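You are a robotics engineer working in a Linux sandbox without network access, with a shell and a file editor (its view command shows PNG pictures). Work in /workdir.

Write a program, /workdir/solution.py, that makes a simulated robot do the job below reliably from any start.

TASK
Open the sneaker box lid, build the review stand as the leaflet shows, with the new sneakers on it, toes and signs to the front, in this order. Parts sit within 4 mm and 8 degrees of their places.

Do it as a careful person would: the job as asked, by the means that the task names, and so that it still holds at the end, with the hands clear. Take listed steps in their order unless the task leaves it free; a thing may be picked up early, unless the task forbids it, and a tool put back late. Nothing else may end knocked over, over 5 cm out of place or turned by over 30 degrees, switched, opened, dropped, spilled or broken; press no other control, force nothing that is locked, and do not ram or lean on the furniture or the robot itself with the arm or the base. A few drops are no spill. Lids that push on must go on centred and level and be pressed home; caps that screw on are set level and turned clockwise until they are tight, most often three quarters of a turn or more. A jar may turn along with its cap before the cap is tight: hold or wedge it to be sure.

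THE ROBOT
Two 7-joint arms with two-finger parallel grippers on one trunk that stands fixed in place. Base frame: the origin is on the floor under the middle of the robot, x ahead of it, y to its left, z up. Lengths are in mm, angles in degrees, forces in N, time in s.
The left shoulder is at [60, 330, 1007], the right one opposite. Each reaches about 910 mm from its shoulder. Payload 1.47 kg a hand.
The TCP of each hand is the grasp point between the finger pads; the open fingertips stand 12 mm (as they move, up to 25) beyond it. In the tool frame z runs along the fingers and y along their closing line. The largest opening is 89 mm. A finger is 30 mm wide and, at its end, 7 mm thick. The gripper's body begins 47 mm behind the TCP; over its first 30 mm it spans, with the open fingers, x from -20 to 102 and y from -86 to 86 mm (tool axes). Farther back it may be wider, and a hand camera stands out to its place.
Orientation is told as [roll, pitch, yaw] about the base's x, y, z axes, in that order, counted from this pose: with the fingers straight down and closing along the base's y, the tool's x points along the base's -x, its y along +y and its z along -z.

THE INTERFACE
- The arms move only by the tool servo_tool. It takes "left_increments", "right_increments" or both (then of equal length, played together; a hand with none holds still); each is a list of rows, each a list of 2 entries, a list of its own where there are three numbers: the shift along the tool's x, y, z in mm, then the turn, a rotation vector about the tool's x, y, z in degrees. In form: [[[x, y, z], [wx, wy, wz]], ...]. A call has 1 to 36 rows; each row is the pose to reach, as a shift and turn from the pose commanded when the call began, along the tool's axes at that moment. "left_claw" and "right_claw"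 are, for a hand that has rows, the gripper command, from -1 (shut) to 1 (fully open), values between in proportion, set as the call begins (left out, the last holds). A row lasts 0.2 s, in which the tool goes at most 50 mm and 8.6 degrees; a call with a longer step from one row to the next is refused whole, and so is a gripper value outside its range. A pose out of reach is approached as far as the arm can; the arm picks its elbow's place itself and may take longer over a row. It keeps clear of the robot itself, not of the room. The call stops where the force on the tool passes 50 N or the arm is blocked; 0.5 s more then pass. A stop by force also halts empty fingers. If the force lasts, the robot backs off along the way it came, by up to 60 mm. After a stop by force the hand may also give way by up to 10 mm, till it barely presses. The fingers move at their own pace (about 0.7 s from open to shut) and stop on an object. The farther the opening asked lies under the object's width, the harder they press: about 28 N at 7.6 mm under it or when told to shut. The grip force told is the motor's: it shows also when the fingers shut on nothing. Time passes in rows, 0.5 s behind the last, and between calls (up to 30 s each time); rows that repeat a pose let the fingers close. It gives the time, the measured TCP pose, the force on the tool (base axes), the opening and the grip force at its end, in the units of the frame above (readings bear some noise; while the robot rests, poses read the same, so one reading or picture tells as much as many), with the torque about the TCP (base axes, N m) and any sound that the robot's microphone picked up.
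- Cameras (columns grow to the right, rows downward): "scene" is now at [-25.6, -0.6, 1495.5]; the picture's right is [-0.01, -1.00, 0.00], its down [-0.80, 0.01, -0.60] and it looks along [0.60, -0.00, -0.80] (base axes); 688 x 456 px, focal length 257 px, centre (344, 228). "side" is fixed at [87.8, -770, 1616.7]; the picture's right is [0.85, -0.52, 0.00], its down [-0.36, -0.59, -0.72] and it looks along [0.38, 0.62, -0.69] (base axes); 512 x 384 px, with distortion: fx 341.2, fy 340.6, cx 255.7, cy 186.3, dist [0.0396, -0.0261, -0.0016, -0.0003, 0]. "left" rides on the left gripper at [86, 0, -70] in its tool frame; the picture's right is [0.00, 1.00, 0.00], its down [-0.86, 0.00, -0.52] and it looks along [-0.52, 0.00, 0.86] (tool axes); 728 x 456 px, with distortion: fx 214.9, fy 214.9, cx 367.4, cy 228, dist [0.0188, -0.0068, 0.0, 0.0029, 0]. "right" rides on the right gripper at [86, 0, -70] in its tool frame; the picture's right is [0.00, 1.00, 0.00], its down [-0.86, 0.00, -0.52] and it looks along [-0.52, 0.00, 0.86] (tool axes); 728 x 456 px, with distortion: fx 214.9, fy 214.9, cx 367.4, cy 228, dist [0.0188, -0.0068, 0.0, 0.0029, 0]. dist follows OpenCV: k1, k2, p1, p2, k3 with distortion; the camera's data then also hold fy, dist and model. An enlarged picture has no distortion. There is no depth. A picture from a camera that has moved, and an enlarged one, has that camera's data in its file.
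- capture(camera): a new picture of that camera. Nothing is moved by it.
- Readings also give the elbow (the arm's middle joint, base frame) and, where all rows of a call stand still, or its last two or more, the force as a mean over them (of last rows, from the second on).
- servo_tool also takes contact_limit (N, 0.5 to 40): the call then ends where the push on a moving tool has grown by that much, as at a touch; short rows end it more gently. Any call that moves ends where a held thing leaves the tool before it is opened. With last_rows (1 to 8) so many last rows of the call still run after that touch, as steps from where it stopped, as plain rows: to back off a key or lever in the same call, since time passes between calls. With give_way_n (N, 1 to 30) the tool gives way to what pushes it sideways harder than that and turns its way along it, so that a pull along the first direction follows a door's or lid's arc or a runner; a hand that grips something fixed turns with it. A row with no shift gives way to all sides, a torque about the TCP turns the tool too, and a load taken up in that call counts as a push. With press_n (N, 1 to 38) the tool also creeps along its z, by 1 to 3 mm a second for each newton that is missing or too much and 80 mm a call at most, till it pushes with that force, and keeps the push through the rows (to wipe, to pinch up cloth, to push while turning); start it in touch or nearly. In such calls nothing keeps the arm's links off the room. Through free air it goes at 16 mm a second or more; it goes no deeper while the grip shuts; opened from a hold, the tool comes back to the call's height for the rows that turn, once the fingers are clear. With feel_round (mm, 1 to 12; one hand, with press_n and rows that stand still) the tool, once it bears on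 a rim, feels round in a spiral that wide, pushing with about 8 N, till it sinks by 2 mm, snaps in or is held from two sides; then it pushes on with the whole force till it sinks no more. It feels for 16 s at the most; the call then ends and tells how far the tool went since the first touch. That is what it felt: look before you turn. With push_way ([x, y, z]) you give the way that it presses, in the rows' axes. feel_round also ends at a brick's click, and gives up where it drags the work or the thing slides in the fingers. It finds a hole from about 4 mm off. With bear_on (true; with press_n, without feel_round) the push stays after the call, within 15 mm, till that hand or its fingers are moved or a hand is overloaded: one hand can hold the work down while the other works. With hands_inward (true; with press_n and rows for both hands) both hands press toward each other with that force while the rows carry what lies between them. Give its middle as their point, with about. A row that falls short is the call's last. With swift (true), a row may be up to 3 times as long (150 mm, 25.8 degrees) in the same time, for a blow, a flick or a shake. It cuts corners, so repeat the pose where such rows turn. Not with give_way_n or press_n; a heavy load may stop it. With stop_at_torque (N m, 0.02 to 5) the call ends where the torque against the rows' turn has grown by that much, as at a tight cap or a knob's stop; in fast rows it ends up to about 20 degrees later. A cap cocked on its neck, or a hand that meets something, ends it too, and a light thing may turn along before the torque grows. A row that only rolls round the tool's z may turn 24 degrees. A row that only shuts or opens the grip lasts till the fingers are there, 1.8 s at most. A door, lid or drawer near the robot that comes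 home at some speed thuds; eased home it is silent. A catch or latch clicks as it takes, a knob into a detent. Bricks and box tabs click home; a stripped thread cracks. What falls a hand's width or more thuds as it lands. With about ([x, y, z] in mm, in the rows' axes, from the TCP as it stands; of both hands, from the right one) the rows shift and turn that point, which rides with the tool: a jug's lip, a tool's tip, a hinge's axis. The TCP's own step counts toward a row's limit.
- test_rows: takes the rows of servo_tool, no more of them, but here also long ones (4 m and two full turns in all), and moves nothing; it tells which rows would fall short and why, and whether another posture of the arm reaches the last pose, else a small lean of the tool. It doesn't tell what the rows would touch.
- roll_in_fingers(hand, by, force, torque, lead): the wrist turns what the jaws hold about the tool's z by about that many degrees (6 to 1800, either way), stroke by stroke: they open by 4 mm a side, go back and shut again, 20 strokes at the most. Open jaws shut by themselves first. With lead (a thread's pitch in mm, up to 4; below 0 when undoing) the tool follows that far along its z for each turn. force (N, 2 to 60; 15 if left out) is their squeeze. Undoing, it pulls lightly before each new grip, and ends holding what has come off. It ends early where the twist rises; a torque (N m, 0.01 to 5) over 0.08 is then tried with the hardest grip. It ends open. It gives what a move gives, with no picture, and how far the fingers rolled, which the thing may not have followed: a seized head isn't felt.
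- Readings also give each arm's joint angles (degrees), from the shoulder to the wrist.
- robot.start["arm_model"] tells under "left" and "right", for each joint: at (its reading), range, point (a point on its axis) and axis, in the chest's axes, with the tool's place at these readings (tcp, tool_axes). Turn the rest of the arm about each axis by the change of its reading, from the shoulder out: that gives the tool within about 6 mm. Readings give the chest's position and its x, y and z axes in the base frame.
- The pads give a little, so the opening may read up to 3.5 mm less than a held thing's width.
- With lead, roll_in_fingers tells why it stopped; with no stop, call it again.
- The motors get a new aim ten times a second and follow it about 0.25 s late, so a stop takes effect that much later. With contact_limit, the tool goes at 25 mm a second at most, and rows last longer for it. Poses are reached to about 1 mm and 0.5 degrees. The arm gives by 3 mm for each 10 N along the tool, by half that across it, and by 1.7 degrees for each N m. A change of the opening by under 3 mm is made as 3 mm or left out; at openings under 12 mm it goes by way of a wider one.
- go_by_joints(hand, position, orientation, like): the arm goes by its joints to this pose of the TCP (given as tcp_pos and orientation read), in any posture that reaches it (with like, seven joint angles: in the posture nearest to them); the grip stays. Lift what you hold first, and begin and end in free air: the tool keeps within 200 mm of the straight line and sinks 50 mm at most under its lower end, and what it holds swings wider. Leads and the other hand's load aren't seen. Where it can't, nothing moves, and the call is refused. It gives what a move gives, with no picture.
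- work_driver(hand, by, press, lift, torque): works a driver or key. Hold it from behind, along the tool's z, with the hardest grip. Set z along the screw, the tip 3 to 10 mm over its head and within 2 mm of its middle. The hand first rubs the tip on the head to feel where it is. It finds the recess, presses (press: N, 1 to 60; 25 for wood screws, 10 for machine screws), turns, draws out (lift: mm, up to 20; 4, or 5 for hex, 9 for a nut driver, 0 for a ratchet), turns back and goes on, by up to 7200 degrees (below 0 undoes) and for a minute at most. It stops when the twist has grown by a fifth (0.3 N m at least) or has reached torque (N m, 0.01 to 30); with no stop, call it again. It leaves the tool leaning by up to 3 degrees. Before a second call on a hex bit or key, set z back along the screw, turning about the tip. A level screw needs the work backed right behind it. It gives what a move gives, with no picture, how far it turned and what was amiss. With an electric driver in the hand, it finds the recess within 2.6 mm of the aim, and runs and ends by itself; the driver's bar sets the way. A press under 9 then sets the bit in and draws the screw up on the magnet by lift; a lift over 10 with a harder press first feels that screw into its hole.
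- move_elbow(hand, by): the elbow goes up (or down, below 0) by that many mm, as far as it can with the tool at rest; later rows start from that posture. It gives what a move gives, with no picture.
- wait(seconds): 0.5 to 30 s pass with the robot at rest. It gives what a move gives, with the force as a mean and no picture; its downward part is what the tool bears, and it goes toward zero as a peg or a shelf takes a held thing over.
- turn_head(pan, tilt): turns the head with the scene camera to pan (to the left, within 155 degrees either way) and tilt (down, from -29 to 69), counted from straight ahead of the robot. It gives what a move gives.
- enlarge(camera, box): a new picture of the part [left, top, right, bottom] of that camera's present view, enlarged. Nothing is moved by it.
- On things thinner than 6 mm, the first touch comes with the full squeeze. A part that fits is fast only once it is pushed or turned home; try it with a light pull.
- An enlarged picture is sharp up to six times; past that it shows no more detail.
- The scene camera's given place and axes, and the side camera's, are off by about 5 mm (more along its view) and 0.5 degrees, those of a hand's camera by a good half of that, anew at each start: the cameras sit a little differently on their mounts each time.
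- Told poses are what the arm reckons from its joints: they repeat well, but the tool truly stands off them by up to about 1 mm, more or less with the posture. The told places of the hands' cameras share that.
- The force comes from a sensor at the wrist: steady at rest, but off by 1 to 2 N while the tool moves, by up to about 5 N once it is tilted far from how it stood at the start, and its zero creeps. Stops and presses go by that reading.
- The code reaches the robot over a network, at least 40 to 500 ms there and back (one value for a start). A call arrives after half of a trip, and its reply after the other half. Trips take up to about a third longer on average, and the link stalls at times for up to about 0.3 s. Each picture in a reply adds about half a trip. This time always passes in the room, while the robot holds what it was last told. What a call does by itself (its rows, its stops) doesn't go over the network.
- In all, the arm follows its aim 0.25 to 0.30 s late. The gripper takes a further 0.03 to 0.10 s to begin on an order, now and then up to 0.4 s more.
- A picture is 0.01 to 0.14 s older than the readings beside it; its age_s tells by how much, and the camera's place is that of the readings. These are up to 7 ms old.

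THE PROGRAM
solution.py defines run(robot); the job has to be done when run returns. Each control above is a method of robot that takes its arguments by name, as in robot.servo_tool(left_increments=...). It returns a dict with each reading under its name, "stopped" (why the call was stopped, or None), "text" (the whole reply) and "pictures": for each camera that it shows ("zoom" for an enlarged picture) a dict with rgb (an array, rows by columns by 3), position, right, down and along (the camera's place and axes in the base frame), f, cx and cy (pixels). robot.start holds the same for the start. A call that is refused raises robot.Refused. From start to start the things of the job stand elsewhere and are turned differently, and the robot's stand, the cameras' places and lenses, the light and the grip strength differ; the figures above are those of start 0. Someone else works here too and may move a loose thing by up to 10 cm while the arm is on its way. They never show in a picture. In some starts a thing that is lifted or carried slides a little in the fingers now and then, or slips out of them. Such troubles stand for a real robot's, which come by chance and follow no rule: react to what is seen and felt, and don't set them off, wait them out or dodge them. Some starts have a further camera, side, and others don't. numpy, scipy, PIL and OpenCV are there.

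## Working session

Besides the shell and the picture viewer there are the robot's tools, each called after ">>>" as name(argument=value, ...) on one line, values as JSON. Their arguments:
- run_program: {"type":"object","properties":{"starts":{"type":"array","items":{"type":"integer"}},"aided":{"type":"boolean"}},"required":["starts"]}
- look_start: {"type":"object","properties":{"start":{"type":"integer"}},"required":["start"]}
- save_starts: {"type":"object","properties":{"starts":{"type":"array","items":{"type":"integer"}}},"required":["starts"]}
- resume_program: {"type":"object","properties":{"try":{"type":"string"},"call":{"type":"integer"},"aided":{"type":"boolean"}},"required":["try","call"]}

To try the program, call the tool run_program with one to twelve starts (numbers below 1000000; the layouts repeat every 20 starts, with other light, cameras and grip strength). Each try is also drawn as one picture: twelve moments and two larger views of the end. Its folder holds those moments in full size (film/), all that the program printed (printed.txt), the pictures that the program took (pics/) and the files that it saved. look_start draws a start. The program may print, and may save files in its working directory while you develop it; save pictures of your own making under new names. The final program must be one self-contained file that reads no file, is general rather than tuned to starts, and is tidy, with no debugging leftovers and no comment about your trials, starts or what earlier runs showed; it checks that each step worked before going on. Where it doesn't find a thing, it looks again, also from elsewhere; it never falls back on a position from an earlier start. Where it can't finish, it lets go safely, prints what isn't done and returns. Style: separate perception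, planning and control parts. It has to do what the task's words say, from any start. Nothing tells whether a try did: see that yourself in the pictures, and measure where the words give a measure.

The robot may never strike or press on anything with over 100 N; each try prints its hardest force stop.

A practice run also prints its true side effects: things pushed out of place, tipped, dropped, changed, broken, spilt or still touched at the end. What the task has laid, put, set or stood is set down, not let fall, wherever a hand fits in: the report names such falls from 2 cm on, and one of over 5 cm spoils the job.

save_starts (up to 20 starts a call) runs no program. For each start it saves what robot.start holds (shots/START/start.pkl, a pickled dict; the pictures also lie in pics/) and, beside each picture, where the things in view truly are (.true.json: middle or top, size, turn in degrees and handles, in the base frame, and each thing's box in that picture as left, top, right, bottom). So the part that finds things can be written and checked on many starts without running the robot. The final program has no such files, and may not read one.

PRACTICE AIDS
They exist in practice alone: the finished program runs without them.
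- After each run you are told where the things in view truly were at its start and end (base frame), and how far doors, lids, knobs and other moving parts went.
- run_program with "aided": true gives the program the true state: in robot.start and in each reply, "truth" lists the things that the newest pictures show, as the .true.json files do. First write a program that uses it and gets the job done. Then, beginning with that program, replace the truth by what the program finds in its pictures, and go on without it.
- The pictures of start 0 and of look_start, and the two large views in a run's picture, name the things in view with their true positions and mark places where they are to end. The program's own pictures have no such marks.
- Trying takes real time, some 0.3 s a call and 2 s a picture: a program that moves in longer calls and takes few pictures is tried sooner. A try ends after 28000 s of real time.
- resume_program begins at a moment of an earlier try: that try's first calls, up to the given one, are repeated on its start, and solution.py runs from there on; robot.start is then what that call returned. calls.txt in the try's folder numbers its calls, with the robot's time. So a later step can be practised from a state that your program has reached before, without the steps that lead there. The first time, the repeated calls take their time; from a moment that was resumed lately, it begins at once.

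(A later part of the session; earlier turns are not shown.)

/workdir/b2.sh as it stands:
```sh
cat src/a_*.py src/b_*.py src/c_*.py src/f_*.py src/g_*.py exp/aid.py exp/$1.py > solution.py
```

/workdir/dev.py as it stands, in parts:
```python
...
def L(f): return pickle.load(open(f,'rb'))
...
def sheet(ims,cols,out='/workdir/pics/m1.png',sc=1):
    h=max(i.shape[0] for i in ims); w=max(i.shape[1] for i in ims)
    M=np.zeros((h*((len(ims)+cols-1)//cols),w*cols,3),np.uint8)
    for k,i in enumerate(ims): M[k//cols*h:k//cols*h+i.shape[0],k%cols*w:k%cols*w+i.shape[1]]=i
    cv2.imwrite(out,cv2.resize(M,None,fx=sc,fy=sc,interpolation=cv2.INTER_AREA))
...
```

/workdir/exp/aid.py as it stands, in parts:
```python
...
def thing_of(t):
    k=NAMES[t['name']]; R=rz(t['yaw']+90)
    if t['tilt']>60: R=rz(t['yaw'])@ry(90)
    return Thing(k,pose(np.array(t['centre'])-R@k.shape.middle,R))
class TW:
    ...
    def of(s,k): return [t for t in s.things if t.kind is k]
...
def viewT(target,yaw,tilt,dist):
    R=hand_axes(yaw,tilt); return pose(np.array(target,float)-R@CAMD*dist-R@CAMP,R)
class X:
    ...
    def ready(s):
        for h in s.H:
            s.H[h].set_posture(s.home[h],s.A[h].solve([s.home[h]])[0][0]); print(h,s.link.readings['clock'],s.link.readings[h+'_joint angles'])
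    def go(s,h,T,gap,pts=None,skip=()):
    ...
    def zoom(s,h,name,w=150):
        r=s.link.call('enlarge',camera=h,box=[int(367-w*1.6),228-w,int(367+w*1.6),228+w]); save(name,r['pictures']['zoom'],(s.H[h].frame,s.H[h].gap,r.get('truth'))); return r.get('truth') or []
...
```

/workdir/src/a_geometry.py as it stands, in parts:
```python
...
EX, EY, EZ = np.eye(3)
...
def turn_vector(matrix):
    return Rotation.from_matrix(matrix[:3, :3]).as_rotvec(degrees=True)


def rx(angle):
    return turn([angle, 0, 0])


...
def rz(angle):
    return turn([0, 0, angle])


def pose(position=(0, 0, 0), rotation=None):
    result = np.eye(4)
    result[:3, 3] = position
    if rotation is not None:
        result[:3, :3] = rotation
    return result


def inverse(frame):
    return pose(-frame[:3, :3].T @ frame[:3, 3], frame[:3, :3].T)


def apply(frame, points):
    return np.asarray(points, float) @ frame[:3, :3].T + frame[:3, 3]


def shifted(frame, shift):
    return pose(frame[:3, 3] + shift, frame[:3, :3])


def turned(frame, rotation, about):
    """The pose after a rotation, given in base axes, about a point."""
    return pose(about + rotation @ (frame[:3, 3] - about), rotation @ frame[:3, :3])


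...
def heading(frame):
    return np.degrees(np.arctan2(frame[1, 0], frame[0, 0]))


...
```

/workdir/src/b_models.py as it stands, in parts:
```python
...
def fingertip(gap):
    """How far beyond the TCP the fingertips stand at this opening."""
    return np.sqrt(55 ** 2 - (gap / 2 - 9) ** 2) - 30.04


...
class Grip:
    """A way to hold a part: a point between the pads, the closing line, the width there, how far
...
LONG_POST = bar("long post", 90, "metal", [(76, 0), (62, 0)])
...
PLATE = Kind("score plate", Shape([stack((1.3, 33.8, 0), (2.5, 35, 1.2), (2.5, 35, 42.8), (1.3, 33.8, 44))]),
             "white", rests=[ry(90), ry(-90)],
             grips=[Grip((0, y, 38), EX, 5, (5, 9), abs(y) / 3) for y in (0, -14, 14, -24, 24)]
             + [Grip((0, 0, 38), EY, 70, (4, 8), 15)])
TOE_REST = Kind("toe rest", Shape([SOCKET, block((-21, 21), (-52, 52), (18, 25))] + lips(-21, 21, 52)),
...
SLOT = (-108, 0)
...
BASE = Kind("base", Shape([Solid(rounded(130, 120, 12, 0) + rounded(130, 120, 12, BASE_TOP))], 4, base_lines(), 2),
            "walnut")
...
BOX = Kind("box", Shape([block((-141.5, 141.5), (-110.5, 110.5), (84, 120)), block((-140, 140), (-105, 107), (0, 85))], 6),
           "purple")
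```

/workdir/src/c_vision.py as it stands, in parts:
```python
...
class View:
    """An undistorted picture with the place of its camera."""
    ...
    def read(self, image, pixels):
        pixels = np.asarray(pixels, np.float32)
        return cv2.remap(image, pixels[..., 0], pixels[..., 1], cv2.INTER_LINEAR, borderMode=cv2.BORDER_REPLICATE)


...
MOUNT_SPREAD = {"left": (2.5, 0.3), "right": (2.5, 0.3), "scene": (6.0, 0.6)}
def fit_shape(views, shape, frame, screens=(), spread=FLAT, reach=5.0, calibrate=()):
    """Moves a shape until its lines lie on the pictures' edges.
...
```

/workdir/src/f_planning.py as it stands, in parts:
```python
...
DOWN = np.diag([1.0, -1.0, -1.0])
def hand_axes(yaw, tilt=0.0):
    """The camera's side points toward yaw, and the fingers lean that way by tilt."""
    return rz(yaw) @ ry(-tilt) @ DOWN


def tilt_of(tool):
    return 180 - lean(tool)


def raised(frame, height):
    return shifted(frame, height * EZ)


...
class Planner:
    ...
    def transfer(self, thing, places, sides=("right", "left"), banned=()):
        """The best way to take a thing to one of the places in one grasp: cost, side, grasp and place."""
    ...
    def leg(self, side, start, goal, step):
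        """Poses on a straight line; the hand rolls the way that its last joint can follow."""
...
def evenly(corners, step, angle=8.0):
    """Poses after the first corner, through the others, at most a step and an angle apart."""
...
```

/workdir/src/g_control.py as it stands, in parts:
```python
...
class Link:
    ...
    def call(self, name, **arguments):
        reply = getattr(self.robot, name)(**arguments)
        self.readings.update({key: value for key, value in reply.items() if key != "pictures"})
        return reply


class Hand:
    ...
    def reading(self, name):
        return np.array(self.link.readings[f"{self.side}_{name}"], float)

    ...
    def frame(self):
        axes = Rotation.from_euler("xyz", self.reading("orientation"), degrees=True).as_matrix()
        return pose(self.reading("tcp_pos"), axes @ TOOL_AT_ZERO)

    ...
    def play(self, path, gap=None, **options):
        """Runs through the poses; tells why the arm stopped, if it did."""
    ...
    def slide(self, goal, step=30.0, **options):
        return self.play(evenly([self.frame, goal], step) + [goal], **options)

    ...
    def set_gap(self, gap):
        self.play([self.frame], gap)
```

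>>> run_program(starts=[2], aided=true)

```text
start 2: the program ran to its end; ended at 178 s after 112 calls; force stops 0; side effects: none; picture: runs/010_start2/film.png
truly, at the start (base frame, mm): sneaker box lid middle [495.0, 221.0, 831.0], turned to -0.0 degrees (shut 0.0, open 165.0); stand base middle [495.0, -60.0, 728.0], turned -90.0 degrees; short stand post middle [615.0, -231.0, 741.0], turned 180.0 degrees; short stand post middle [517.0, -549.0, 741.0], turned -25.0 degrees; heel rest middle [481.0, -285.0, 735.0], turned -90.0 degrees; toe rest middle [390.0, -290.0, 732.0], turned -90.0 degrees; long stand post middle [613.0, -340.0, 761.0], turned -90.0 degrees; long stand post middle [613.0, -390.0, 761.0], turned -90.0 degrees; heel rest middle [692.0, -410.0, 729.0], turned -76.0 degrees; toe rest middle [419.0, -512.0, 732.0], turned -31.0 degrees; sign mast middle [613.0, -490.0, 811.0], turned -90.0 degrees; title sign middle [551.0, -325.0, 749.0], turned -90.0 degrees; score plate middle [547.0, -485.0, 738.0], turned -90.0 degrees
truly, at the end (base frame, mm): sneaker box lid middle [495.0, 221.0, 831.0], turned to -0.0 degrees (shut 0.0, open 165.0); stand base middle [495.0, -60.0, 728.0], turned -90.0 degrees; short stand post middle [615.0, -231.0, 741.0], turned 179.0 degrees; short stand post middle [517.0, -549.0, 741.0], turned -26.0 degrees; heel rest middle [481.0, -285.0, 735.0], turned -90.0 degrees; toe rest middle [390.0, -290.0, 732.0], turned -90.0 degrees; long stand post middle [461.0, -122.0, 767.0], turned -90.0 degrees; long stand post middle [613.0, -390.0, 761.0], turned -90.0 degrees; heel rest middle [692.0, -410.0, 729.0], turned -76.0 degrees; toe rest middle [419.0, -512.0, 732.0], turned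 -31.0 degrees; sign mast middle [613.0, -490.0, 811.0], turned -90.0 degrees; title sign middle [551.0, -325.0, 749.0], turned -90.0 degrees; score plate middle [387.0, -63.0, 752.0], turned -90.0 degrees; gray work board middle [495.0, -100.0, 722.0], turned -90.0 degrees; stand leaflet middle [753.0, -20.0, 843.0], turned -90.0 degrees; sneaker box middle [495.0, 235.0, 775.0], turned -90.0 degrees
truly, parts that move: sneaker box lid turns from 0 (shut) to 165 (open) degrees: -0 at the start, -0 to -0 on the way, -0 at the end
  -0.1] [ 0.1 -0.4  0. ] 4.8 ([495.0, -60.0], -90.0)
crank 10 None [-0.5  0.3  0.2] [-0.3 -0.9  0. ] 4.8 ([495.0, -60.0], -90.0)
crank 5 None [-0.3  0.  -0.1] [-0.1 -0.5  0. ] 4.8 ([495.0, -60.0], -90.0)
crank 0 None [-0.4  0.   0.1] [ 0.  -0.7  0. ] 4.8 ([495.0, -60.0], -90.0)
crank -2 None [-0.3  0.1 -0.3] [-0.2 -0.5  0. ] 4.8 ([495.0, -60.0], -90.0)
crank 0 None [-0.4  0.1 -0.2] [-0.1 -0.5  0. ] 4.8 ([495.0, -60.0], -90.0)
[{'name': 'score plate', 'centre': [387.0, -63.0, 752.0], 'size': [70.0, 5.0, 44.0], 'yaw': -90.0, 'tilt': 14, 'foot_top_z': [722.0, 782.0]}]
  go right 11 top 856 None [1.7 0.1] [ -3.  23.   2. 106.  -1.  51. -90.] [ -1.  23.  -0. 106.  -0.  51. -91.]
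  go right 11 top 898 None [1.1 0.3] [ 13.   8.  15. 130.  -3.  42. -60.] [ 27.   7.  -0. 131.  -0.  42. -63.]
plain (0, 0) [-0.5  0.2 -2.3] [-0.1  0.1 -0.2] [-1.3  0.  -0.4] None 4.2 ([495.0, -60.0], -90.0) []
give (1.5, 0) [-0.6 -0.3  0.3] [ 0.2  0.4 -0.1] [2.7 1.6 1.2] None 4.2 ([495.0, -60.0], -90.0) []
give (-2, 2) [-1.7  0.7 -1.5] [-0.5 -0.2  0. ] [ 2.  -0.1  0.8] None 4.1 ([495.0, -60.0], -90.0) []
give (0, -2.5) [-0.7 -1.2 -1.2] [ 0.7  0.4 -0.3] [0.4 1.2 0.5] None 3.9 ([495.0, -61.0], -90.0) []
pressgive (2, -2) [ 2.9 -1.  14.2] [-0.1 -0.3 -0.2] [-1.3  0.  10.7] None 3.7 ([495.0, -61.0], -90.0) []
feel (2, 2) [-1.2  2.3 -3.7] [-0.3  0.1  0.1] [-0.4  0.2  0.5] stopped in row 12 (right hand): it sank and bears again, or is held from two sides; the commanded pose is now the measured one 6.7 ([495.0, -60.0], -90.0) []
feel (-4, 1) [-1.9  1.8 -4.2] [-0.9 -0.5  0.1] [-0.5 -0.3  1.3] stopped in row 12 (right hand): it sank and bears again, or is held from two sides; the commanded pose is now the measured one 3.6 ([495.0, -60.0], -90.0) []
feel (0, 4.5) [ 0.2  0.6 -4.5] [ 0.5  1.  -0.1] [-0.2  0.1  0.5] stopped in row 12 (right hand): it sank and bears again, or is held from two sides; the commanded pose is now the measured one 6.0 ([495.0, -60.0], -90.0) []
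crank -3 None [-0.2  0.   0. ] [-0.1 -0.2  0. ] 16.0 ([495.0, -60.0], -90.0)
crank -6 None [-0.1  0.   0.3] [-0.2 -0.2  0. ] 16.0 ([495.0, -60.0], -90.0)
crank -10 None [-0.2  0.3  0.6] [ 0.  -0.1  0. ] 16.0 ([495.0, -60.0], -90.0)
crank -15 None [0.1 0.1 0.6] [-0.2 -0.2  0. ] 16.0 ([495.0, -60.0], -90.0)
crank -10 None [-0.3  0.1  0.4] [ 0.1 -0.7  0. ] 16.0 ([495.0, -60.0], -90.0)
crank -5 None [-0.3  0.2  0.7] [-0.1 -0.2  0. ] 16.0 ([495.0, -60.0], -90.0)
crank 0 None [-0.2  0.3 -0.1] [-0.5 -0.3  0.1] 16.0 ([495.0, -60.0], -90.0)
```

```bash
cd /workdir && head -n 10 runs/010_start2/printed.txt | cut -c1-250; sed -n '10,45p;86,100p' runs/010_start2/calls.txt | tr '\n' ';'
```

```text
left 3.4 [-10.0, -24.2, -1.4, 115.2, -0.4, 89.2, -11.3]
right 6.8 [-10.6, -24.3, -0.8, 115.3, -0.3, 89.1, -11.3]
  go right 21 top 1120 None [0.4 0.1] [  -7.   17.   -9.  119.    4.   43. -108.] [ -15.   17.   -0.  119.   -0.   44. -105.]
  go right 15 top 841 None [1.2 0.4] [ 24.  10.  18. 135.  -5.  36. -45.] [ 42.   9.  -0. 135.  -0.  36. -48.]
give (1.5, 1) [ 1.1  0.8 17.1] [-0.3  0.2  0.2] [-1.3 -0.7  0.9] stopped in row 9 (right hand): the force on the tool changed by as much as was asked; the commanded pose now lies on the row's line, as far along as the tool got 2.5 ([495.0, -60.0], -9
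feel (-3.5, 1) [-0.8  0.4  0.5] [-0.   0.2  0.1] [ 0.  -0.2  0.5] stopped in row 12 (right hand): it sank and bears again, or is held from two sides; the commanded pose is now the measured one 6.2 ([495.0, -60.0], -90.0) []
pressgive (1.5, -1) [ 0.  -0.7  0.1] [0.2 0.4 0. ] [-2.9 -1.2 12.4] None 3.8 ([495.0, -60.0], -90.0) []
crank 3 None [-0.3 -0.1 -0.1] [ 0.  -0.5  0. ] 4.8 ([495.0, -60.0], -90.0)
crank 6 None [-0.3  0.  -0.1] [ 0.1 -0.4  0. ] 4.8 ([495.0, -60.0], -90.0)
crank 10 None [-0.5  0.3  0.2] [-0.3 -0.9  0. ] 4.8 ([495.0, -60.0], -90.0)
10 23.2 s servo_tool;11 24.8 s servo_tool;12 25.9 s servo_tool;13 28.4 s servo_tool;14 28.6 s enlarge;15 30.9 s servo_tool;16 32.6 s servo_tool;17 33.7 s servo_tool;18 39.9 s servo_tool;19 40.2 s enlarge;20 42.5 s servo_tool;21 43.6 s servo_tool;22 44.7 s servo_tool;23 48.5 s servo_tool;24 48.6 s enlarge;25 50.9 s servo_tool;26 52.2 s servo_tool;27 54.4 s servo_tool;28 55.5 s servo_tool;29 56.7 s servo_tool;30 56.9 s enlarge;31 58.1 s servo_tool;32 58.3 s enlarge;33 59.7 s servo_tool;34 60.0 s enlarge;35 61.4 s servo_tool;36 61.6 s enlarge;37 63.0 s servo_tool;38 63.2 s enlarge;39 64.5 s servo_tool;40 64.7 s enlarge;41 65.9 s servo_tool;42 66.1 s enlarge;43 67.4 s servo_tool;44 68.7 s servo_tool;45 68.9 s enlarge;86 145.1 s servo_tool;87 145.3 s enlarge;88 147.5 s servo_tool;89 148.8 s servo_tool;90 150.0 s servo_tool;91 156.0 s servo_tool;92 156.3 s enlarge;93 158.5 s servo_tool;94 159.7 s servo_tool;95 162.7 s servo_tool;96 163.8 s servo_tool;97 165.0 s servo_tool;98 165.2 s enlarge;99 166.4 s servo_tool;100 166.6 s enlarge;
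```

View /workdir/runs/010_start2/film.png

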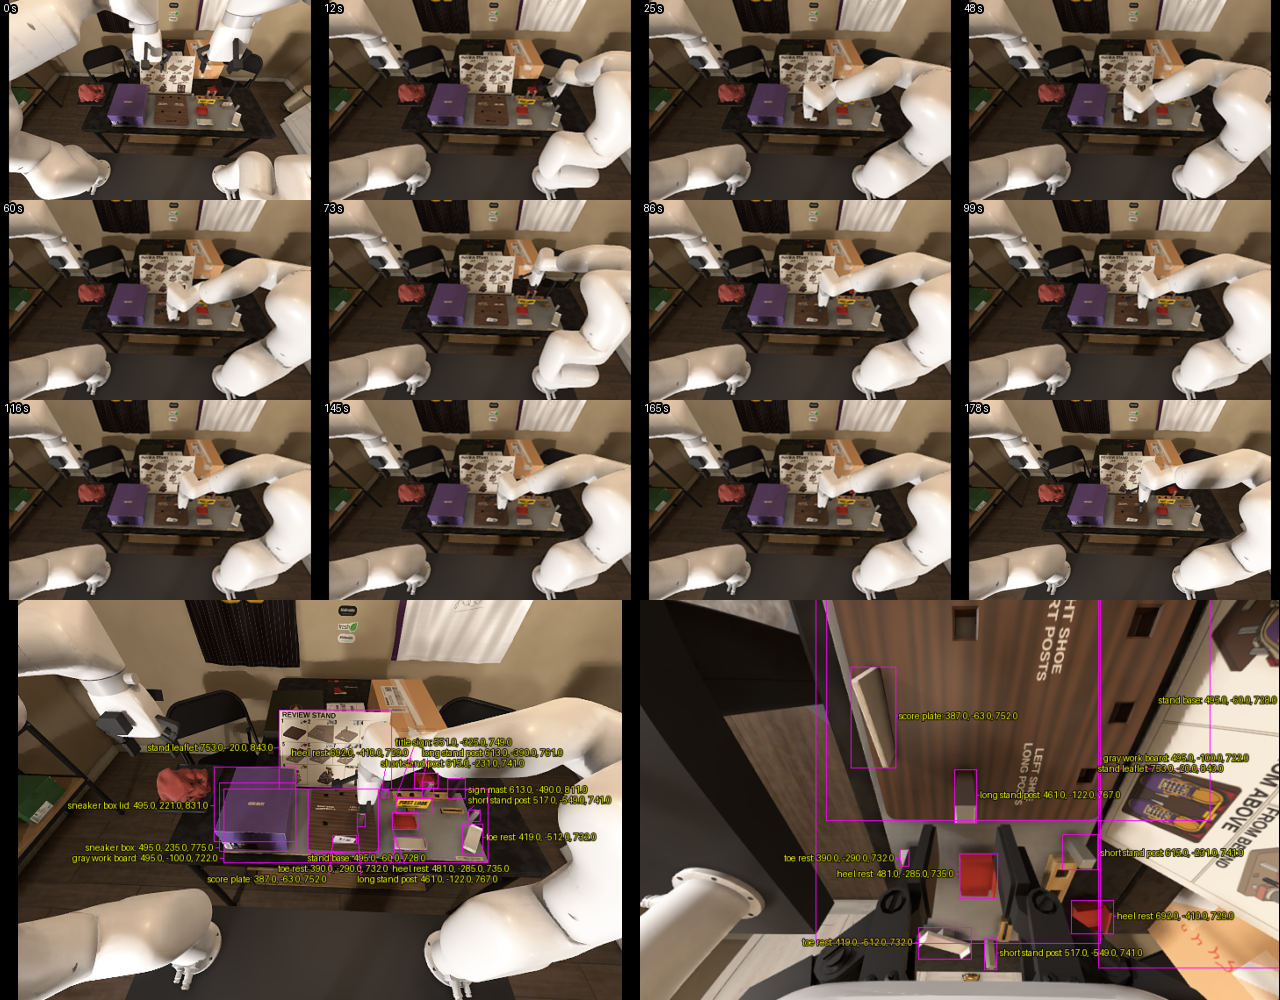

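```bash
cd /workdir && cat > t7.py <<'E'
from dev import *
for n in (0,1,2,3,4,5,6,7,10):
    o=[]
    for k in('pre','held','over','done'):
        F,g,tr=L(f'runs/009_start2/{n}_{k}.pkl')['extra']
        q=min((q for q in tr if 'size' in q and q['name'] not in('stand base',) and ('post' in q['name'] if n in(1,2,3,4) else 'post' not in q['name'])),key=lambda q:np.linalg.norm(q['centre']-F[:3,3]))
        o.append('%s %s z%d t%d'%(k,np.round(q['centre']-F[:3,3],1),q['centre'][2],q['tilt']))
    print(n,q['name'],*o)
E
python3 t7.py; sed -n 4,5p runs/010_start2/printed.txt | cut -c1-400
```

```text
0 score plate pre [ 66.2 -28.6 -22.7] z811 t0 held [  0.3 -23.7 -36. ] z767 t1 over [  0.3 -23.2 -36.2] z765 t0 done [ -60.3  -24.  -100.1] z715 t81
1 short stand post pre [ -0.2   0.9 -93.7] z741 t0 held [  0.9   0.  -34.5] z771 t1 over [  0.5  -0.7 -32.9] z770 t1 done [  0.    0.2 -78.1] z747 t0
2 short stand post pre [ -0.6   0.1 -90.9] z741 t0 held [ -0.7  -0.8 -32.4] z771 t1 over [  1.2   1.1 -35.3] z766 t1 done [ -0.6  -1.8 -71.5] z747 t0
3 long stand post pre [  1.4   1.  -96.9] z761 t0 held [  0.3   0.1 -36.9] z790 t0 over [  0.5   0.3 -37.3] z788 t0 done [  5.3  -2.9 -70.4] z767 t0
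4 long stand post pre [ -1.    0.4 -96.3] z761 t0 held [ -0.2  -0.4 -36.7] z790 t0 over [  0.7   0.1 -36.7] z789 t0 done [  3.   -0.1 -70. ] z767 t0
5 heel rest pre [ -0.6  -1.  -74.1] z729 t0 held [  0.1  -0.1 -12.2] z759 t0 over [  1.   0. -15.] z794 t0 done [  5.7  -4.6 -44.1] z776 t0
6 heel rest pre [  2.8   0.4 -67.1] z735 t0 held [ 2.9 -0.6 -6.7] z765 t1 over [ 2.5 -0.8 -6.3] z837 t1 done [  8.5  -1.6 -38. ] z816 t0
7 toe rest pre [  1.3  -0.6 -76.8] z732 t0 held [ -0.3  -0.9 -16.1] z762 t0 over [  0.6  -0.1 -16.8] z793 t0 done [  2.8  -1.8 -48.2] z773 t0
10 sign mast pre [  0.2  -1.  -83.8] z749 t0 held [  0.1   1.1 -24.8] z780 t0 over [  0.5   1.5 -24.6] z951 t0 done [   3.     2.5 -169. ] z817 t0
  go right 15 top 841 None [1.2 0.4] [ 24.  10.  18. 135.  -5.  36. -45.] [ 42.   9.  -0. 135.  -0.  36. -48.]
give (1.5, 1) [ 1.1  0.8 17.1] [-0.3  0.2  0.2] [-1.3 -0.7  0.9] stopped in row 9 (right hand): the force on the tool changed by as much as was asked; the commanded pose now lies on the row's line, as far along as the tool got 2.5 ([495.0, -60.0], -90.0) []
```

```bash
cd /workdir && python3 - <<'E'
s=open('src/b_models.py').read()
s=s.replace("""[Grip((0, y, 38), EX, 5, (5, 9), abs(y) / 3) for y in (0, -14, 14, -24, 24)]
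             + [Grip((0, 0, 38), EY, 70, (4, 8), 15)])""","""[Grip((0, y, 38), EX, 5, (8, 12), abs(y)) for y in (0, -7, 7)] + [Grip((0, 0, 36), EY, 70, (6, 11), 15)])""")
open('src/b_models.py','w').write(s)
E
cat > exp/e7.py <<'E'
def run(robot):
    x=X(robot); x.ready(); B=x.W.of(BASE)[0]; H=x.H['right']
    def tb(name):
        tr=x.link.call('enlarge',camera='right',box=[0,0,728,456])['truth']; b=[q for q in tr if q['name']=='stand base'][0]; B.frame=thing_of(b).frame
        q=min((q for q in tr if q['name']==name),key=lambda q:np.linalg.norm(q['centre']-H.frame[:3,3]))
        return b['centre'][:2],b['yaw'],'part',q['centre']-H.frame[:3,3],q['centre'][2],q['tilt']
    def take(t,T):
        k=t.kind; c,h,g,pl=x.P.transfer(t,[T@w for w in k.twins],['right']); G=t.frame@g.tool; print(c,g.width,tilt_of(G))
        x.go(h,raised(G,60),g.opening); H.slide(raised(G,12),20); H.slide(G,4); H.set_gap(0); H.slide(raised(G,30),5)
        E=pl@g.tool; x.go(h,raised(E,36),g.width,apply(inverse(g.tool),k.skin),[t]); return g,inverse(B.frame)@E
    def trials(name,rel,cases):
        print(tb(name))
        for i,(mode,off) in enumerate(cases):
            if i: H.slide(raised(H.frame,24),4,give_way_n=3)
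            E=B.frame@rel; S=shifted(E,[*off,0]); H.slide(raised(S,24),5); H.slide(raised(S,21),4); f0=H.reading('wrist_force'); t0=x.link.readings['clock']; way=(S[:3,:3].T@-EZ).tolist()
            if mode=='give': st=H.slide(raised(S,-2),.8,give_way_n=1.5)
            if mode=='feel': st=H.play([H.frame]*12,press_n=8,push_way=way,feel_round=5)
            print(mode,off,H.frame[:3,3]-E[:3,3],turn_vector(H.frame@inverse(E)),H.reading('wrist_force')-f0,st and st[32:60],round(x.link.readings['clock']-t0,1),*tb(name))
    def crank(name,angles):
        c=B.frame[:3,3].copy(); S=raised(H.frame,2); H.slide(S); f0=H.reading('wrist_force'); q0=H.reading('ft_torque')
        for a in angles:
            st=H.play(evenly([H.frame,turned(S,rz(a),c)],4,2)); print('crank',a,st,H.reading('wrist_force')-f0,(H.reading('ft_torque')-q0)*10,H.gap,*tb(name))
    t=x.W.of(PLATE)[0]; g,rel=take(t,B.frame@pose((*SLOT,6))); n='score plate'
    trials(n,rel,[('feel',(0,0)),('give',(1,1)),('feel',(2,-2))])
    crank(n,(3,6,10,15,5,0,-2,0)); H.set_gap(g.opening); H.slide(raised(H.frame,50)); t.frame=B.frame@pose((*SLOT,6)); print(tb(n))
    t=x.W.of(LONG_POST)[0]; g,rel=take(t,B.frame@pose((-34,-62,6))); n='long stand post'
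    trials(n,rel,[('feel',(0,0)),('give',(2,0)),('feel',(2,2))])
    crank(n,(-3,-6,-10,-15,-10,-5,0)); H.set_gap(35); H.slide(raised(H.frame,50)); print(tb(n))
E
sh b2.sh e7
```

```text
(no output)
```

>>> run_program(starts=[2], aided=true)

```text
start 2: the program ran to its end; ended at 131 s after 86 calls; force stops 0; side effects: none; picture: runs/011_start2/film.png
truly, at the start (base frame, mm): sneaker box lid middle [495.0, 221.0, 831.0], turned to -0.0 degrees (shut 0.0, open 165.0); stand base middle [495.0, -60.0, 728.0], turned -90.0 degrees; short stand post middle [615.0, -231.0, 741.0], turned 180.0 degrees; short stand post middle [517.0, -549.0, 741.0], turned -25.0 degrees; heel rest middle [481.0, -285.0, 735.0], turned -90.0 degrees; toe rest middle [390.0, -290.0, 732.0], turned -90.0 degrees; long stand post middle [613.0, -340.0, 761.0], turned -90.0 degrees; long stand post middle [613.0, -390.0, 761.0], turned -90.0 degrees; heel rest middle [692.0, -410.0, 729.0], turned -76.0 degrees; toe rest middle [419.0, -512.0, 732.0], turned -31.0 degrees; sign mast middle [613.0, -490.0, 811.0], turned -90.0 degrees; title sign middle [551.0, -325.0, 749.0], turned -90.0 degrees; score plate middle [547.0, -485.0, 738.0], turned -90.0 degrees
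truly, at the end (base frame, mm): sneaker box lid middle [495.0, 221.0, 831.0], turned to -0.0 degrees (shut 0.0, open 165.0); stand base middle [496.0, -61.0, 728.0], turned -93.0 degrees; short stand post middle [615.0, -231.0, 741.0], turned 180.0 degrees; short stand post middle [517.0, -549.0, 741.0], turned -25.0 degrees; heel rest middle [481.0, -285.0, 735.0], turned -90.0 degrees; toe rest middle [390.0, -290.0, 732.0], turned -90.0 degrees; long stand post middle [459.0, -121.0, 767.0], turned -93.0 degrees; long stand post middle [613.0, -390.0, 761.0], turned -90.0 degrees; heel rest middle [692.0, -410.0, 729.0], turned -76.0 degrees; toe rest middle [419.0, -512.0, 732.0], turned -31.0 degrees; sign mast middle [613.0, -490.0, 811.0], turned -90.0 degrees; title sign middle [551.0, -325.0, 749.0], turned -90.0 degrees; score plate middle [388.0, -56.0, 744.0], turned -93.0 degrees; gray work board middle [495.0, -100.0, 722.0], turned -90.0 degrees; stand leaflet middle [753.0, -20.0, 843.0], turned -90.0 degrees; sneaker box middle [495.0, 235.0, 775.0], turned -90.0 degrees
truly, parts that move: sneaker box lid turns from 0 (shut) to 165 (open) degrees: -0 at the start, -0 to -0 on the way, -0 at the end; front short carton flap turns from 0 (shut) to 160 (open) degrees: -0 at the start, -0 to -0 on the way, -0 at the end
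 [495.0, -60.0] -90.0 part [  0.  -11.3 -31.5] 744.0 1
crank 3 None [ 0.5  2.4 -0.2] [ 0.7 -0.5 -4. ] 5.3 [496.0, -62.0] -89.0 part [  0.8 -10.8 -31. ] 747.0 1
crank 6 None [2.1 1.5 1.6] [ 0.9 -1.6 -6.9] 5.6 [496.0, -66.0] -86.0 part [  1.1 -11.  -31.2] 747.0 1
crank 10 None [-0.2  0.5  2.4] [-0.3 -0.8 -7.9] 6.0 [495.0, -65.0] -83.0 part [  1.8 -11.3 -31.4] 746.0 1
crank 15 None [ 0.5 -0.5  1. ] [ 0.5 -1.3 -7.5] 6.5 [497.0, -67.0] -78.0 part [  2.9 -10.7 -32. ] 745.0 0
crank 5 None [-1.1 -1.6 -0.5] [-1.3  0.5  2.5] 5.3 [493.0, -54.0] -81.0 part [  2.1 -10.7 -31.4] 745.0 1
crank 0 None [ 2.8  0.  -0.1] [0.5 0.3 6.5] 5.6 [498.0, -60.0] -90.0 part [  0.4 -11.6 -31.7] 746.0 0
crank -2 None [ 2.7  0.4 -0.7] [-0.1  0.   3.9] 5.3 [495.0, -58.0] -91.0 part [  0.2 -10.6 -30.9] 747.0 0
crank 0 None [0.4 3.7 0.2] [ 1.7  0.4 -0.2] 4.8 [495.0, -59.0] -91.0 part [  0.7 -11.2 -31.6] 747.0 0
([495.0, -59.0], -91.0, 'part', array([  0.1,  -9.1, -83.7]), 744.0, 0)
0.0 16 0.0
  go right 11 top 856 None [1.8 0.4] [ -6.  23.   6. 106.  -2.  52. -90.] [ -1.  23.  -0. 106.  -0.  51. -91.]
  go right 11 top 898 None [1.6 0.3] [ 10.   8.  18. 131.  -4.  41. -58.] [ 28.   7.  -0. 131.  -0.  42. -61.]
([495.0, -59.0], -91.0, 'part', array([  0.5,  -0.1, -36.5]), 801.0, 1)
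feel (0, 0) [ 0.1 -0.7  1.6] [0.3 0.1 0.2] [-0.4  0.3  1.3] it sank and bears again, or  4.5 [495.0, -59.0] -91.0 part [  1.    0.1 -37.6] 767.0 0
give (2, 0) [-0.2 -0.2  1.5] [-0.1  0.2  0.1] [ 1.5 -0.4  1.9] None 6.9 [495.0, -59.0] -91.0 part [  0.3  -0.4 -37.5] 767.0 1
feel (2, 2) [-1.6 -0.8  1.2] [ 0.2 -0.4  0.2] [-1.1  0.6  1.4] it sank and bears again, or  6.9 [494.0, -59.0] -91.0 part [  0.7   0.2 -37.2] 767.0 0
crank -3 None [ 0.7 -1.6  2.2] [-0.7 -0.4  2. ] 16.0 [493.0, -58.0] -91.0 part [  1.1   0.1 -37.1] 769.0 1
crank -6 None [2.8 0.4 0.4] [1.  0.3 4.6] 16.3 [490.0, -56.0] -93.0 part [  1.3   0.8 -37. ] 769.0 0
crank -10 None [-0.5  0.1 -0.2] [-0.1 -0.1  5. ] 17.2 [487.0, -56.0] -95.0 part [  0.9  -0.4 -37. ] 769.0 0
crank -15 None [-1.3 -1.3 -1.1] [-1.  -0.1  4.2] 18.0 [485.0, -53.0] -96.0 part [  1.    0.  -37.1] 769.0 0
crank -10 None [-3.1  2.3 -1.4] [0.5 1.7 2.4] 16.8 [487.0, -53.0] -96.0 part [  1.3   0.6 -37.3] 769.0 0
crank -5 None [-3.5  1.1  0.5] [0.1 1.7 0.3] 16.3 [493.0, -59.0] -94.0 part [  0.6   0.7 -37.5] 769.0 0
crank 0 None [-4.4  0.5  1.1] [ 0.4  2.6 -1.1] 16.0 [496.0, -61.0] -93.0 part [  1.    0.2 -37.6] 769.0 0
([496.0, -61.0], -93.0, 'part', array([  0. ,   1.2, -89.5]), 767.0, 0)
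```

```bash
cd /workdir && sed -n 3,14p runs/011_start2/printed.txt | cut -c1-220
```

```text
20.079430658470685 5 14.999999999999972
  go right 21 top 1119 None [0.7 0.4] [ -6.  16.  -6. 122. -21.  40. -86.] [-11.  16.  -1. 122. -22.  41. -85.]
  go right 15 top 842 None [1.3 0.3] [ 26.  15.  20. 126. -20.  53. -31.] [ 46.  14.  -1. 126. -13.  52. -35.]
([495.0, -60.0], -90.0, 'part', array([  0.6, -11.1, -33.1]), 778.0, 0)
feel (0, 0) [-1.1  0.1 -0. ] [-0.7 -0.1  0.2] [0.  0.  0.2] it sank and bears again, or  4.2 [495.0, -60.0] -90.0 part [  1.1 -11.4 -32. ] 744.0 0
give (1, 1) [-1.2 -0.8  0.1] [-0.8  0.2 -0.1] [-0.2  1.1  3.2] None 6.8 [495.0, -60.0] -90.0 part [  1.2 -11.5 -32.1] 744.0 1
feel (2, -2) [ 0.  -1.  -0.5] [-0.7  0.9  0.1] [0.  1.1 0.3] it sank and bears again, or  4.9 [495.0, -60.0] -90.0 part [  0.  -11.3 -31.5] 744.0 1
crank 3 None [ 0.5  2.4 -0.2] [ 0.7 -0.5 -4. ] 5.3 [496.0, -62.0] -89.0 part [  0.8 -10.8 -31. ] 747.0 1
crank 6 None [2.1 1.5 1.6] [ 0.9 -1.6 -6.9] 5.6 [496.0, -66.0] -86.0 part [  1.1 -11.  -31.2] 747.0 1
crank 10 None [-0.2  0.5  2.4] [-0.3 -0.8 -7.9] 6.0 [495.0, -65.0] -83.0 part [  1.8 -11.3 -31.4] 746.0 1
crank 15 None [ 0.5 -0.5  1. ] [ 0.5 -1.3 -7.5] 6.5 [497.0, -67.0] -78.0 part [  2.9 -10.7 -32. ] 745.0 0
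crank 5 None [-1.1 -1.6 -0.5] [-1.3  0.5  2.5] 5.3 [493.0, -54.0] -81.0 part [  2.1 -10.7 -31.4] 745.0 1
```

```bash
cd /workdir
cat > exp/e8.py <<'E'
def lid_tool(box,angle,u,w,gap=75):
    axes=rx(55-max(0,angle-40)*.8)@DOWN
    tip=np.array([-40,110.5,120])+rx(-angle)@[0,-u,w]
    return box@pose(tip-axes@[0,gap/2,fingertip(gap)],axes)
def run(robot):
    x=X(robot); x.ready(); H=x.H['left']; box=x.W.of(BOX)[0]; B=x.W.of(BASE)[0]
    for i,(yaw,tilt,d) in enumerate(((-20,31,330),(-110,10,300),(60,5,300),(-30,55,300))):
        x.go('left',viewT(B.frame[:3,3]+[0,0,24],yaw,tilt,d),88); x.zoom('left',f'lcal{i}',120)
    b=box.frame; x.go('left',lid_tool(b,0,250,-46),75); H.slide(lid_tool(b,0,214.5,-46),5)
    p=evenly([H.frame,lid_tool(b,0,215.5,9)],5)+evenly([lid_tool(b,0,215.5,9)]+[lid_tool(b,a,208,-46) for a in (15,20,30,45,60,75,90,105,120,135,150,160)],20)
    print(H.play(p),H.frame[:3,3]); H.slide(raised(H.frame,150),30)
    box.frame=raised(box.frame,0)
    for i,(t,yaw,tilt,d) in enumerate((((495,287,780),0,31,260),((495,185,780),0,31,260),((495,236,780),-90,10,260),((495,236,780),90,15,260),((520,236,780),0,0,260),((495,236,780),0,58,280),((520,236,780),-90,55,280))):
        T=viewT(t,yaw,tilt,d); H.play(x.P.leg('left',H.frame,raised(T,40),40)); H.slide(T); tr=x.zoom('left',f'shoe{i}',125)
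    print([q for q in tr if 'sneaker' in q['name']])
    H.play(x.P.leg('left',H.frame,pose((540,236,950),hand_axes(0)),40))
E
sh b2.sh e8
```

```text
(no output)
```

>>> run_program(starts=[2], aided=true)

```text
start 2: the program ran to its end; ended at 84 s after 42 calls; force stops 0; side effects: none; picture: runs/012_start2/film.png
truly, at the start (base frame, mm): sneaker box lid middle [495.0, 221.0, 831.0], turned to -0.0 degrees (shut 0.0, open 165.0); stand base middle [495.0, -60.0, 728.0], turned -90.0 degrees; short stand post middle [615.0, -231.0, 741.0], turned 180.0 degrees; short stand post middle [517.0, -549.0, 741.0], turned -25.0 degrees; heel rest middle [481.0, -285.0, 735.0], turned -90.0 degrees; toe rest middle [390.0, -290.0, 732.0], turned -90.0 degrees; long stand post middle [613.0, -340.0, 761.0], turned -90.0 degrees; long stand post middle [613.0, -390.0, 761.0], turned -90.0 degrees; heel rest middle [692.0, -410.0, 729.0], turned -76.0 degrees; toe rest middle [419.0, -512.0, 732.0], turned -31.0 degrees; sign mast middle [613.0, -490.0, 811.0], turned -90.0 degrees; title sign middle [551.0, -325.0, 749.0], turned -90.0 degrees; score plate middle [547.0, -485.0, 738.0], turned -90.0 degrees
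truly, at the end (base frame, mm): sneaker box lid middle [495.0, 461.0, 872.0], turned to 165.0 degrees (shut 0.0, open 165.0); stand base middle [495.0, -60.0, 728.0], turned -90.0 degrees; short stand post middle [615.0, -231.0, 741.0], turned 179.0 degrees; short stand post middle [517.0, -549.0, 741.0], turned -26.0 degrees; heel rest middle [480.0, -285.0, 735.0], turned -90.0 degrees; toe rest middle [390.0, -290.0, 732.0], turned -90.0 degrees; right trail sneaker middle [495.0, 287.0, 763.0], turned 180.0 degrees; long stand post middle [613.0, -340.0, 761.0], turned -90.0 degrees; long stand post middle [613.0, -390.0, 761.0], turned -90.0 degrees; heel rest middle [692.0, -410.0, 729.0], turned -76.0 degrees; toe rest middle [419.0, -512.0, 732.0], turned -31.0 degrees; left trail sneaker middle [495.0, 185.0, 763.0], turned 180.0 degrees; sign mast middle [613.0, -490.0, 811.0], turned -90.0 degrees; title sign middle [551.0, -325.0, 749.0], turned -90.0 degrees; score plate middle [547.0, -485.0, 738.0], turned -90.0 degrees; sneaker box middle [495.0, 236.0, 775.0], turned -90.0 degrees
truly, parts that move: sneaker box lid turns from 0 (shut) to 165 (open) degrees: -0 at the start, -0 to 165 on the way, 165 at the end
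left 3.4 [-10.5, -24.3, -0.8, 115.4, -0.5, 89.0, -11.3]
right 6.8 [-10.9, -24.2, -0.6, 115.2, -0.1, 89.1, -11.6]
  go left 16 top 1119 None [2.  0.4] [ -1.   0.  47. 127. -30.  27.  50.] [ 46.   0.  -0. 127. -29.  27.  49.]
  go left 14 top 967 None [1.  0.1] [  0.  34.  54.  92. -20.  63. -54.] [ 41.  23.   1.  93.  10.  61. -73.]
  go left 24 top 936 None [0.8 0.2] [ 22.  24.  20.  93. -14.  67. 106.] [ 39.  22.  -0.  93.  -5.  65. 101.]
  go left 15 top 931 None [0.7 0.3] [  28.   -7.   17.  145. -138.   16.  150.] [  47.   -7.   -2.  145. -136.   18.  146.]
  go left 14 top 903 None [0.6 0.3] [ 32.  41.  20.  92. -43. 100.  67.] [ 50.  39.  -2.  93. -32.  93.  59.]
None [454.  561.9 939.4]
[{'name': 'sneaker box lid', 'centre': [495.0, 461.0, 872.0], 'handles': [[496.0, 546.0, 927.0], [355.0, 502.0, 915.0]], 'moves': 'turns', 'axis': [-1.0, 0.0, 0.0], 'pivot': [495.0, 344.0, 836.0], 'now': 165.0, 'shut_open': [0.0, 165.0]}, {'name': 'right trail sneaker', 'centre': [495.0, 287.0, 763.0], 'size': [248.0, 87.0, 89.0], 'yaw': 180.0, 'tilt': 0, 'foot_top_z': [719.0, 808.0]}, {'name': 'left trail sneaker', 'centre': [495.0, 185.0, 763.0], 'size': [248.0, 87.0, 89.0], 'yaw': 180.0, 'tilt': 0, 'foot_top_z': [719.0, 808.0]}, {'name': 'sneaker box', 'centre': [495.0, 236.0, 775.0], 'size': [216.0, 276.0, 119.0], 'yaw': -90.0, 'tilt': 0, 'foot_top_z': [716.0, 835.0]}]
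```

```bash
cd /workdir && tail -2 runs/012_start2/calls.txt; cat > t8.py <<'E'
from dev import *
D='runs/012_start2/'
MOUNT_SPREAD['left']=(5,.4); M={}
V=[View(L(D+f'lcal{i}.pkl'),'left',M) for i in range(4)]
for r in (10,3): 
    f=fit_shape(V,BASE.shape,pose((495,-60,716)),spread=(30,30,10,1e-3,1e-3,30),reach=r,calibrate=['left']); print(f.frame[:3,3],heading(f.frame),f.score,M['left'][:3,3],turn_vector(M['left']))
pickle.dump(M,open('pics/M2l.pkl','wb'))
sheet([L(D+f'shoe{i}.pkl')['rgb'][...,::-1] for i in (0,2,3,4,5,6)],2)
E
python3 t8.py
```

```text
41 80.6 s enlarge
42 83.8 s servo_tool
[495.89 -60.42 715.41] 0.3753204062655201 0.7338604070999181 [ 0.48 -0.37  1.1 ] [-0.29 -0.15  0.07]
[495.88 -60.4  715.45] 0.331073819099206 0.735002339097598 [ 0.68 -0.66  1.05] [-0.33 -0.18  0.12]
```

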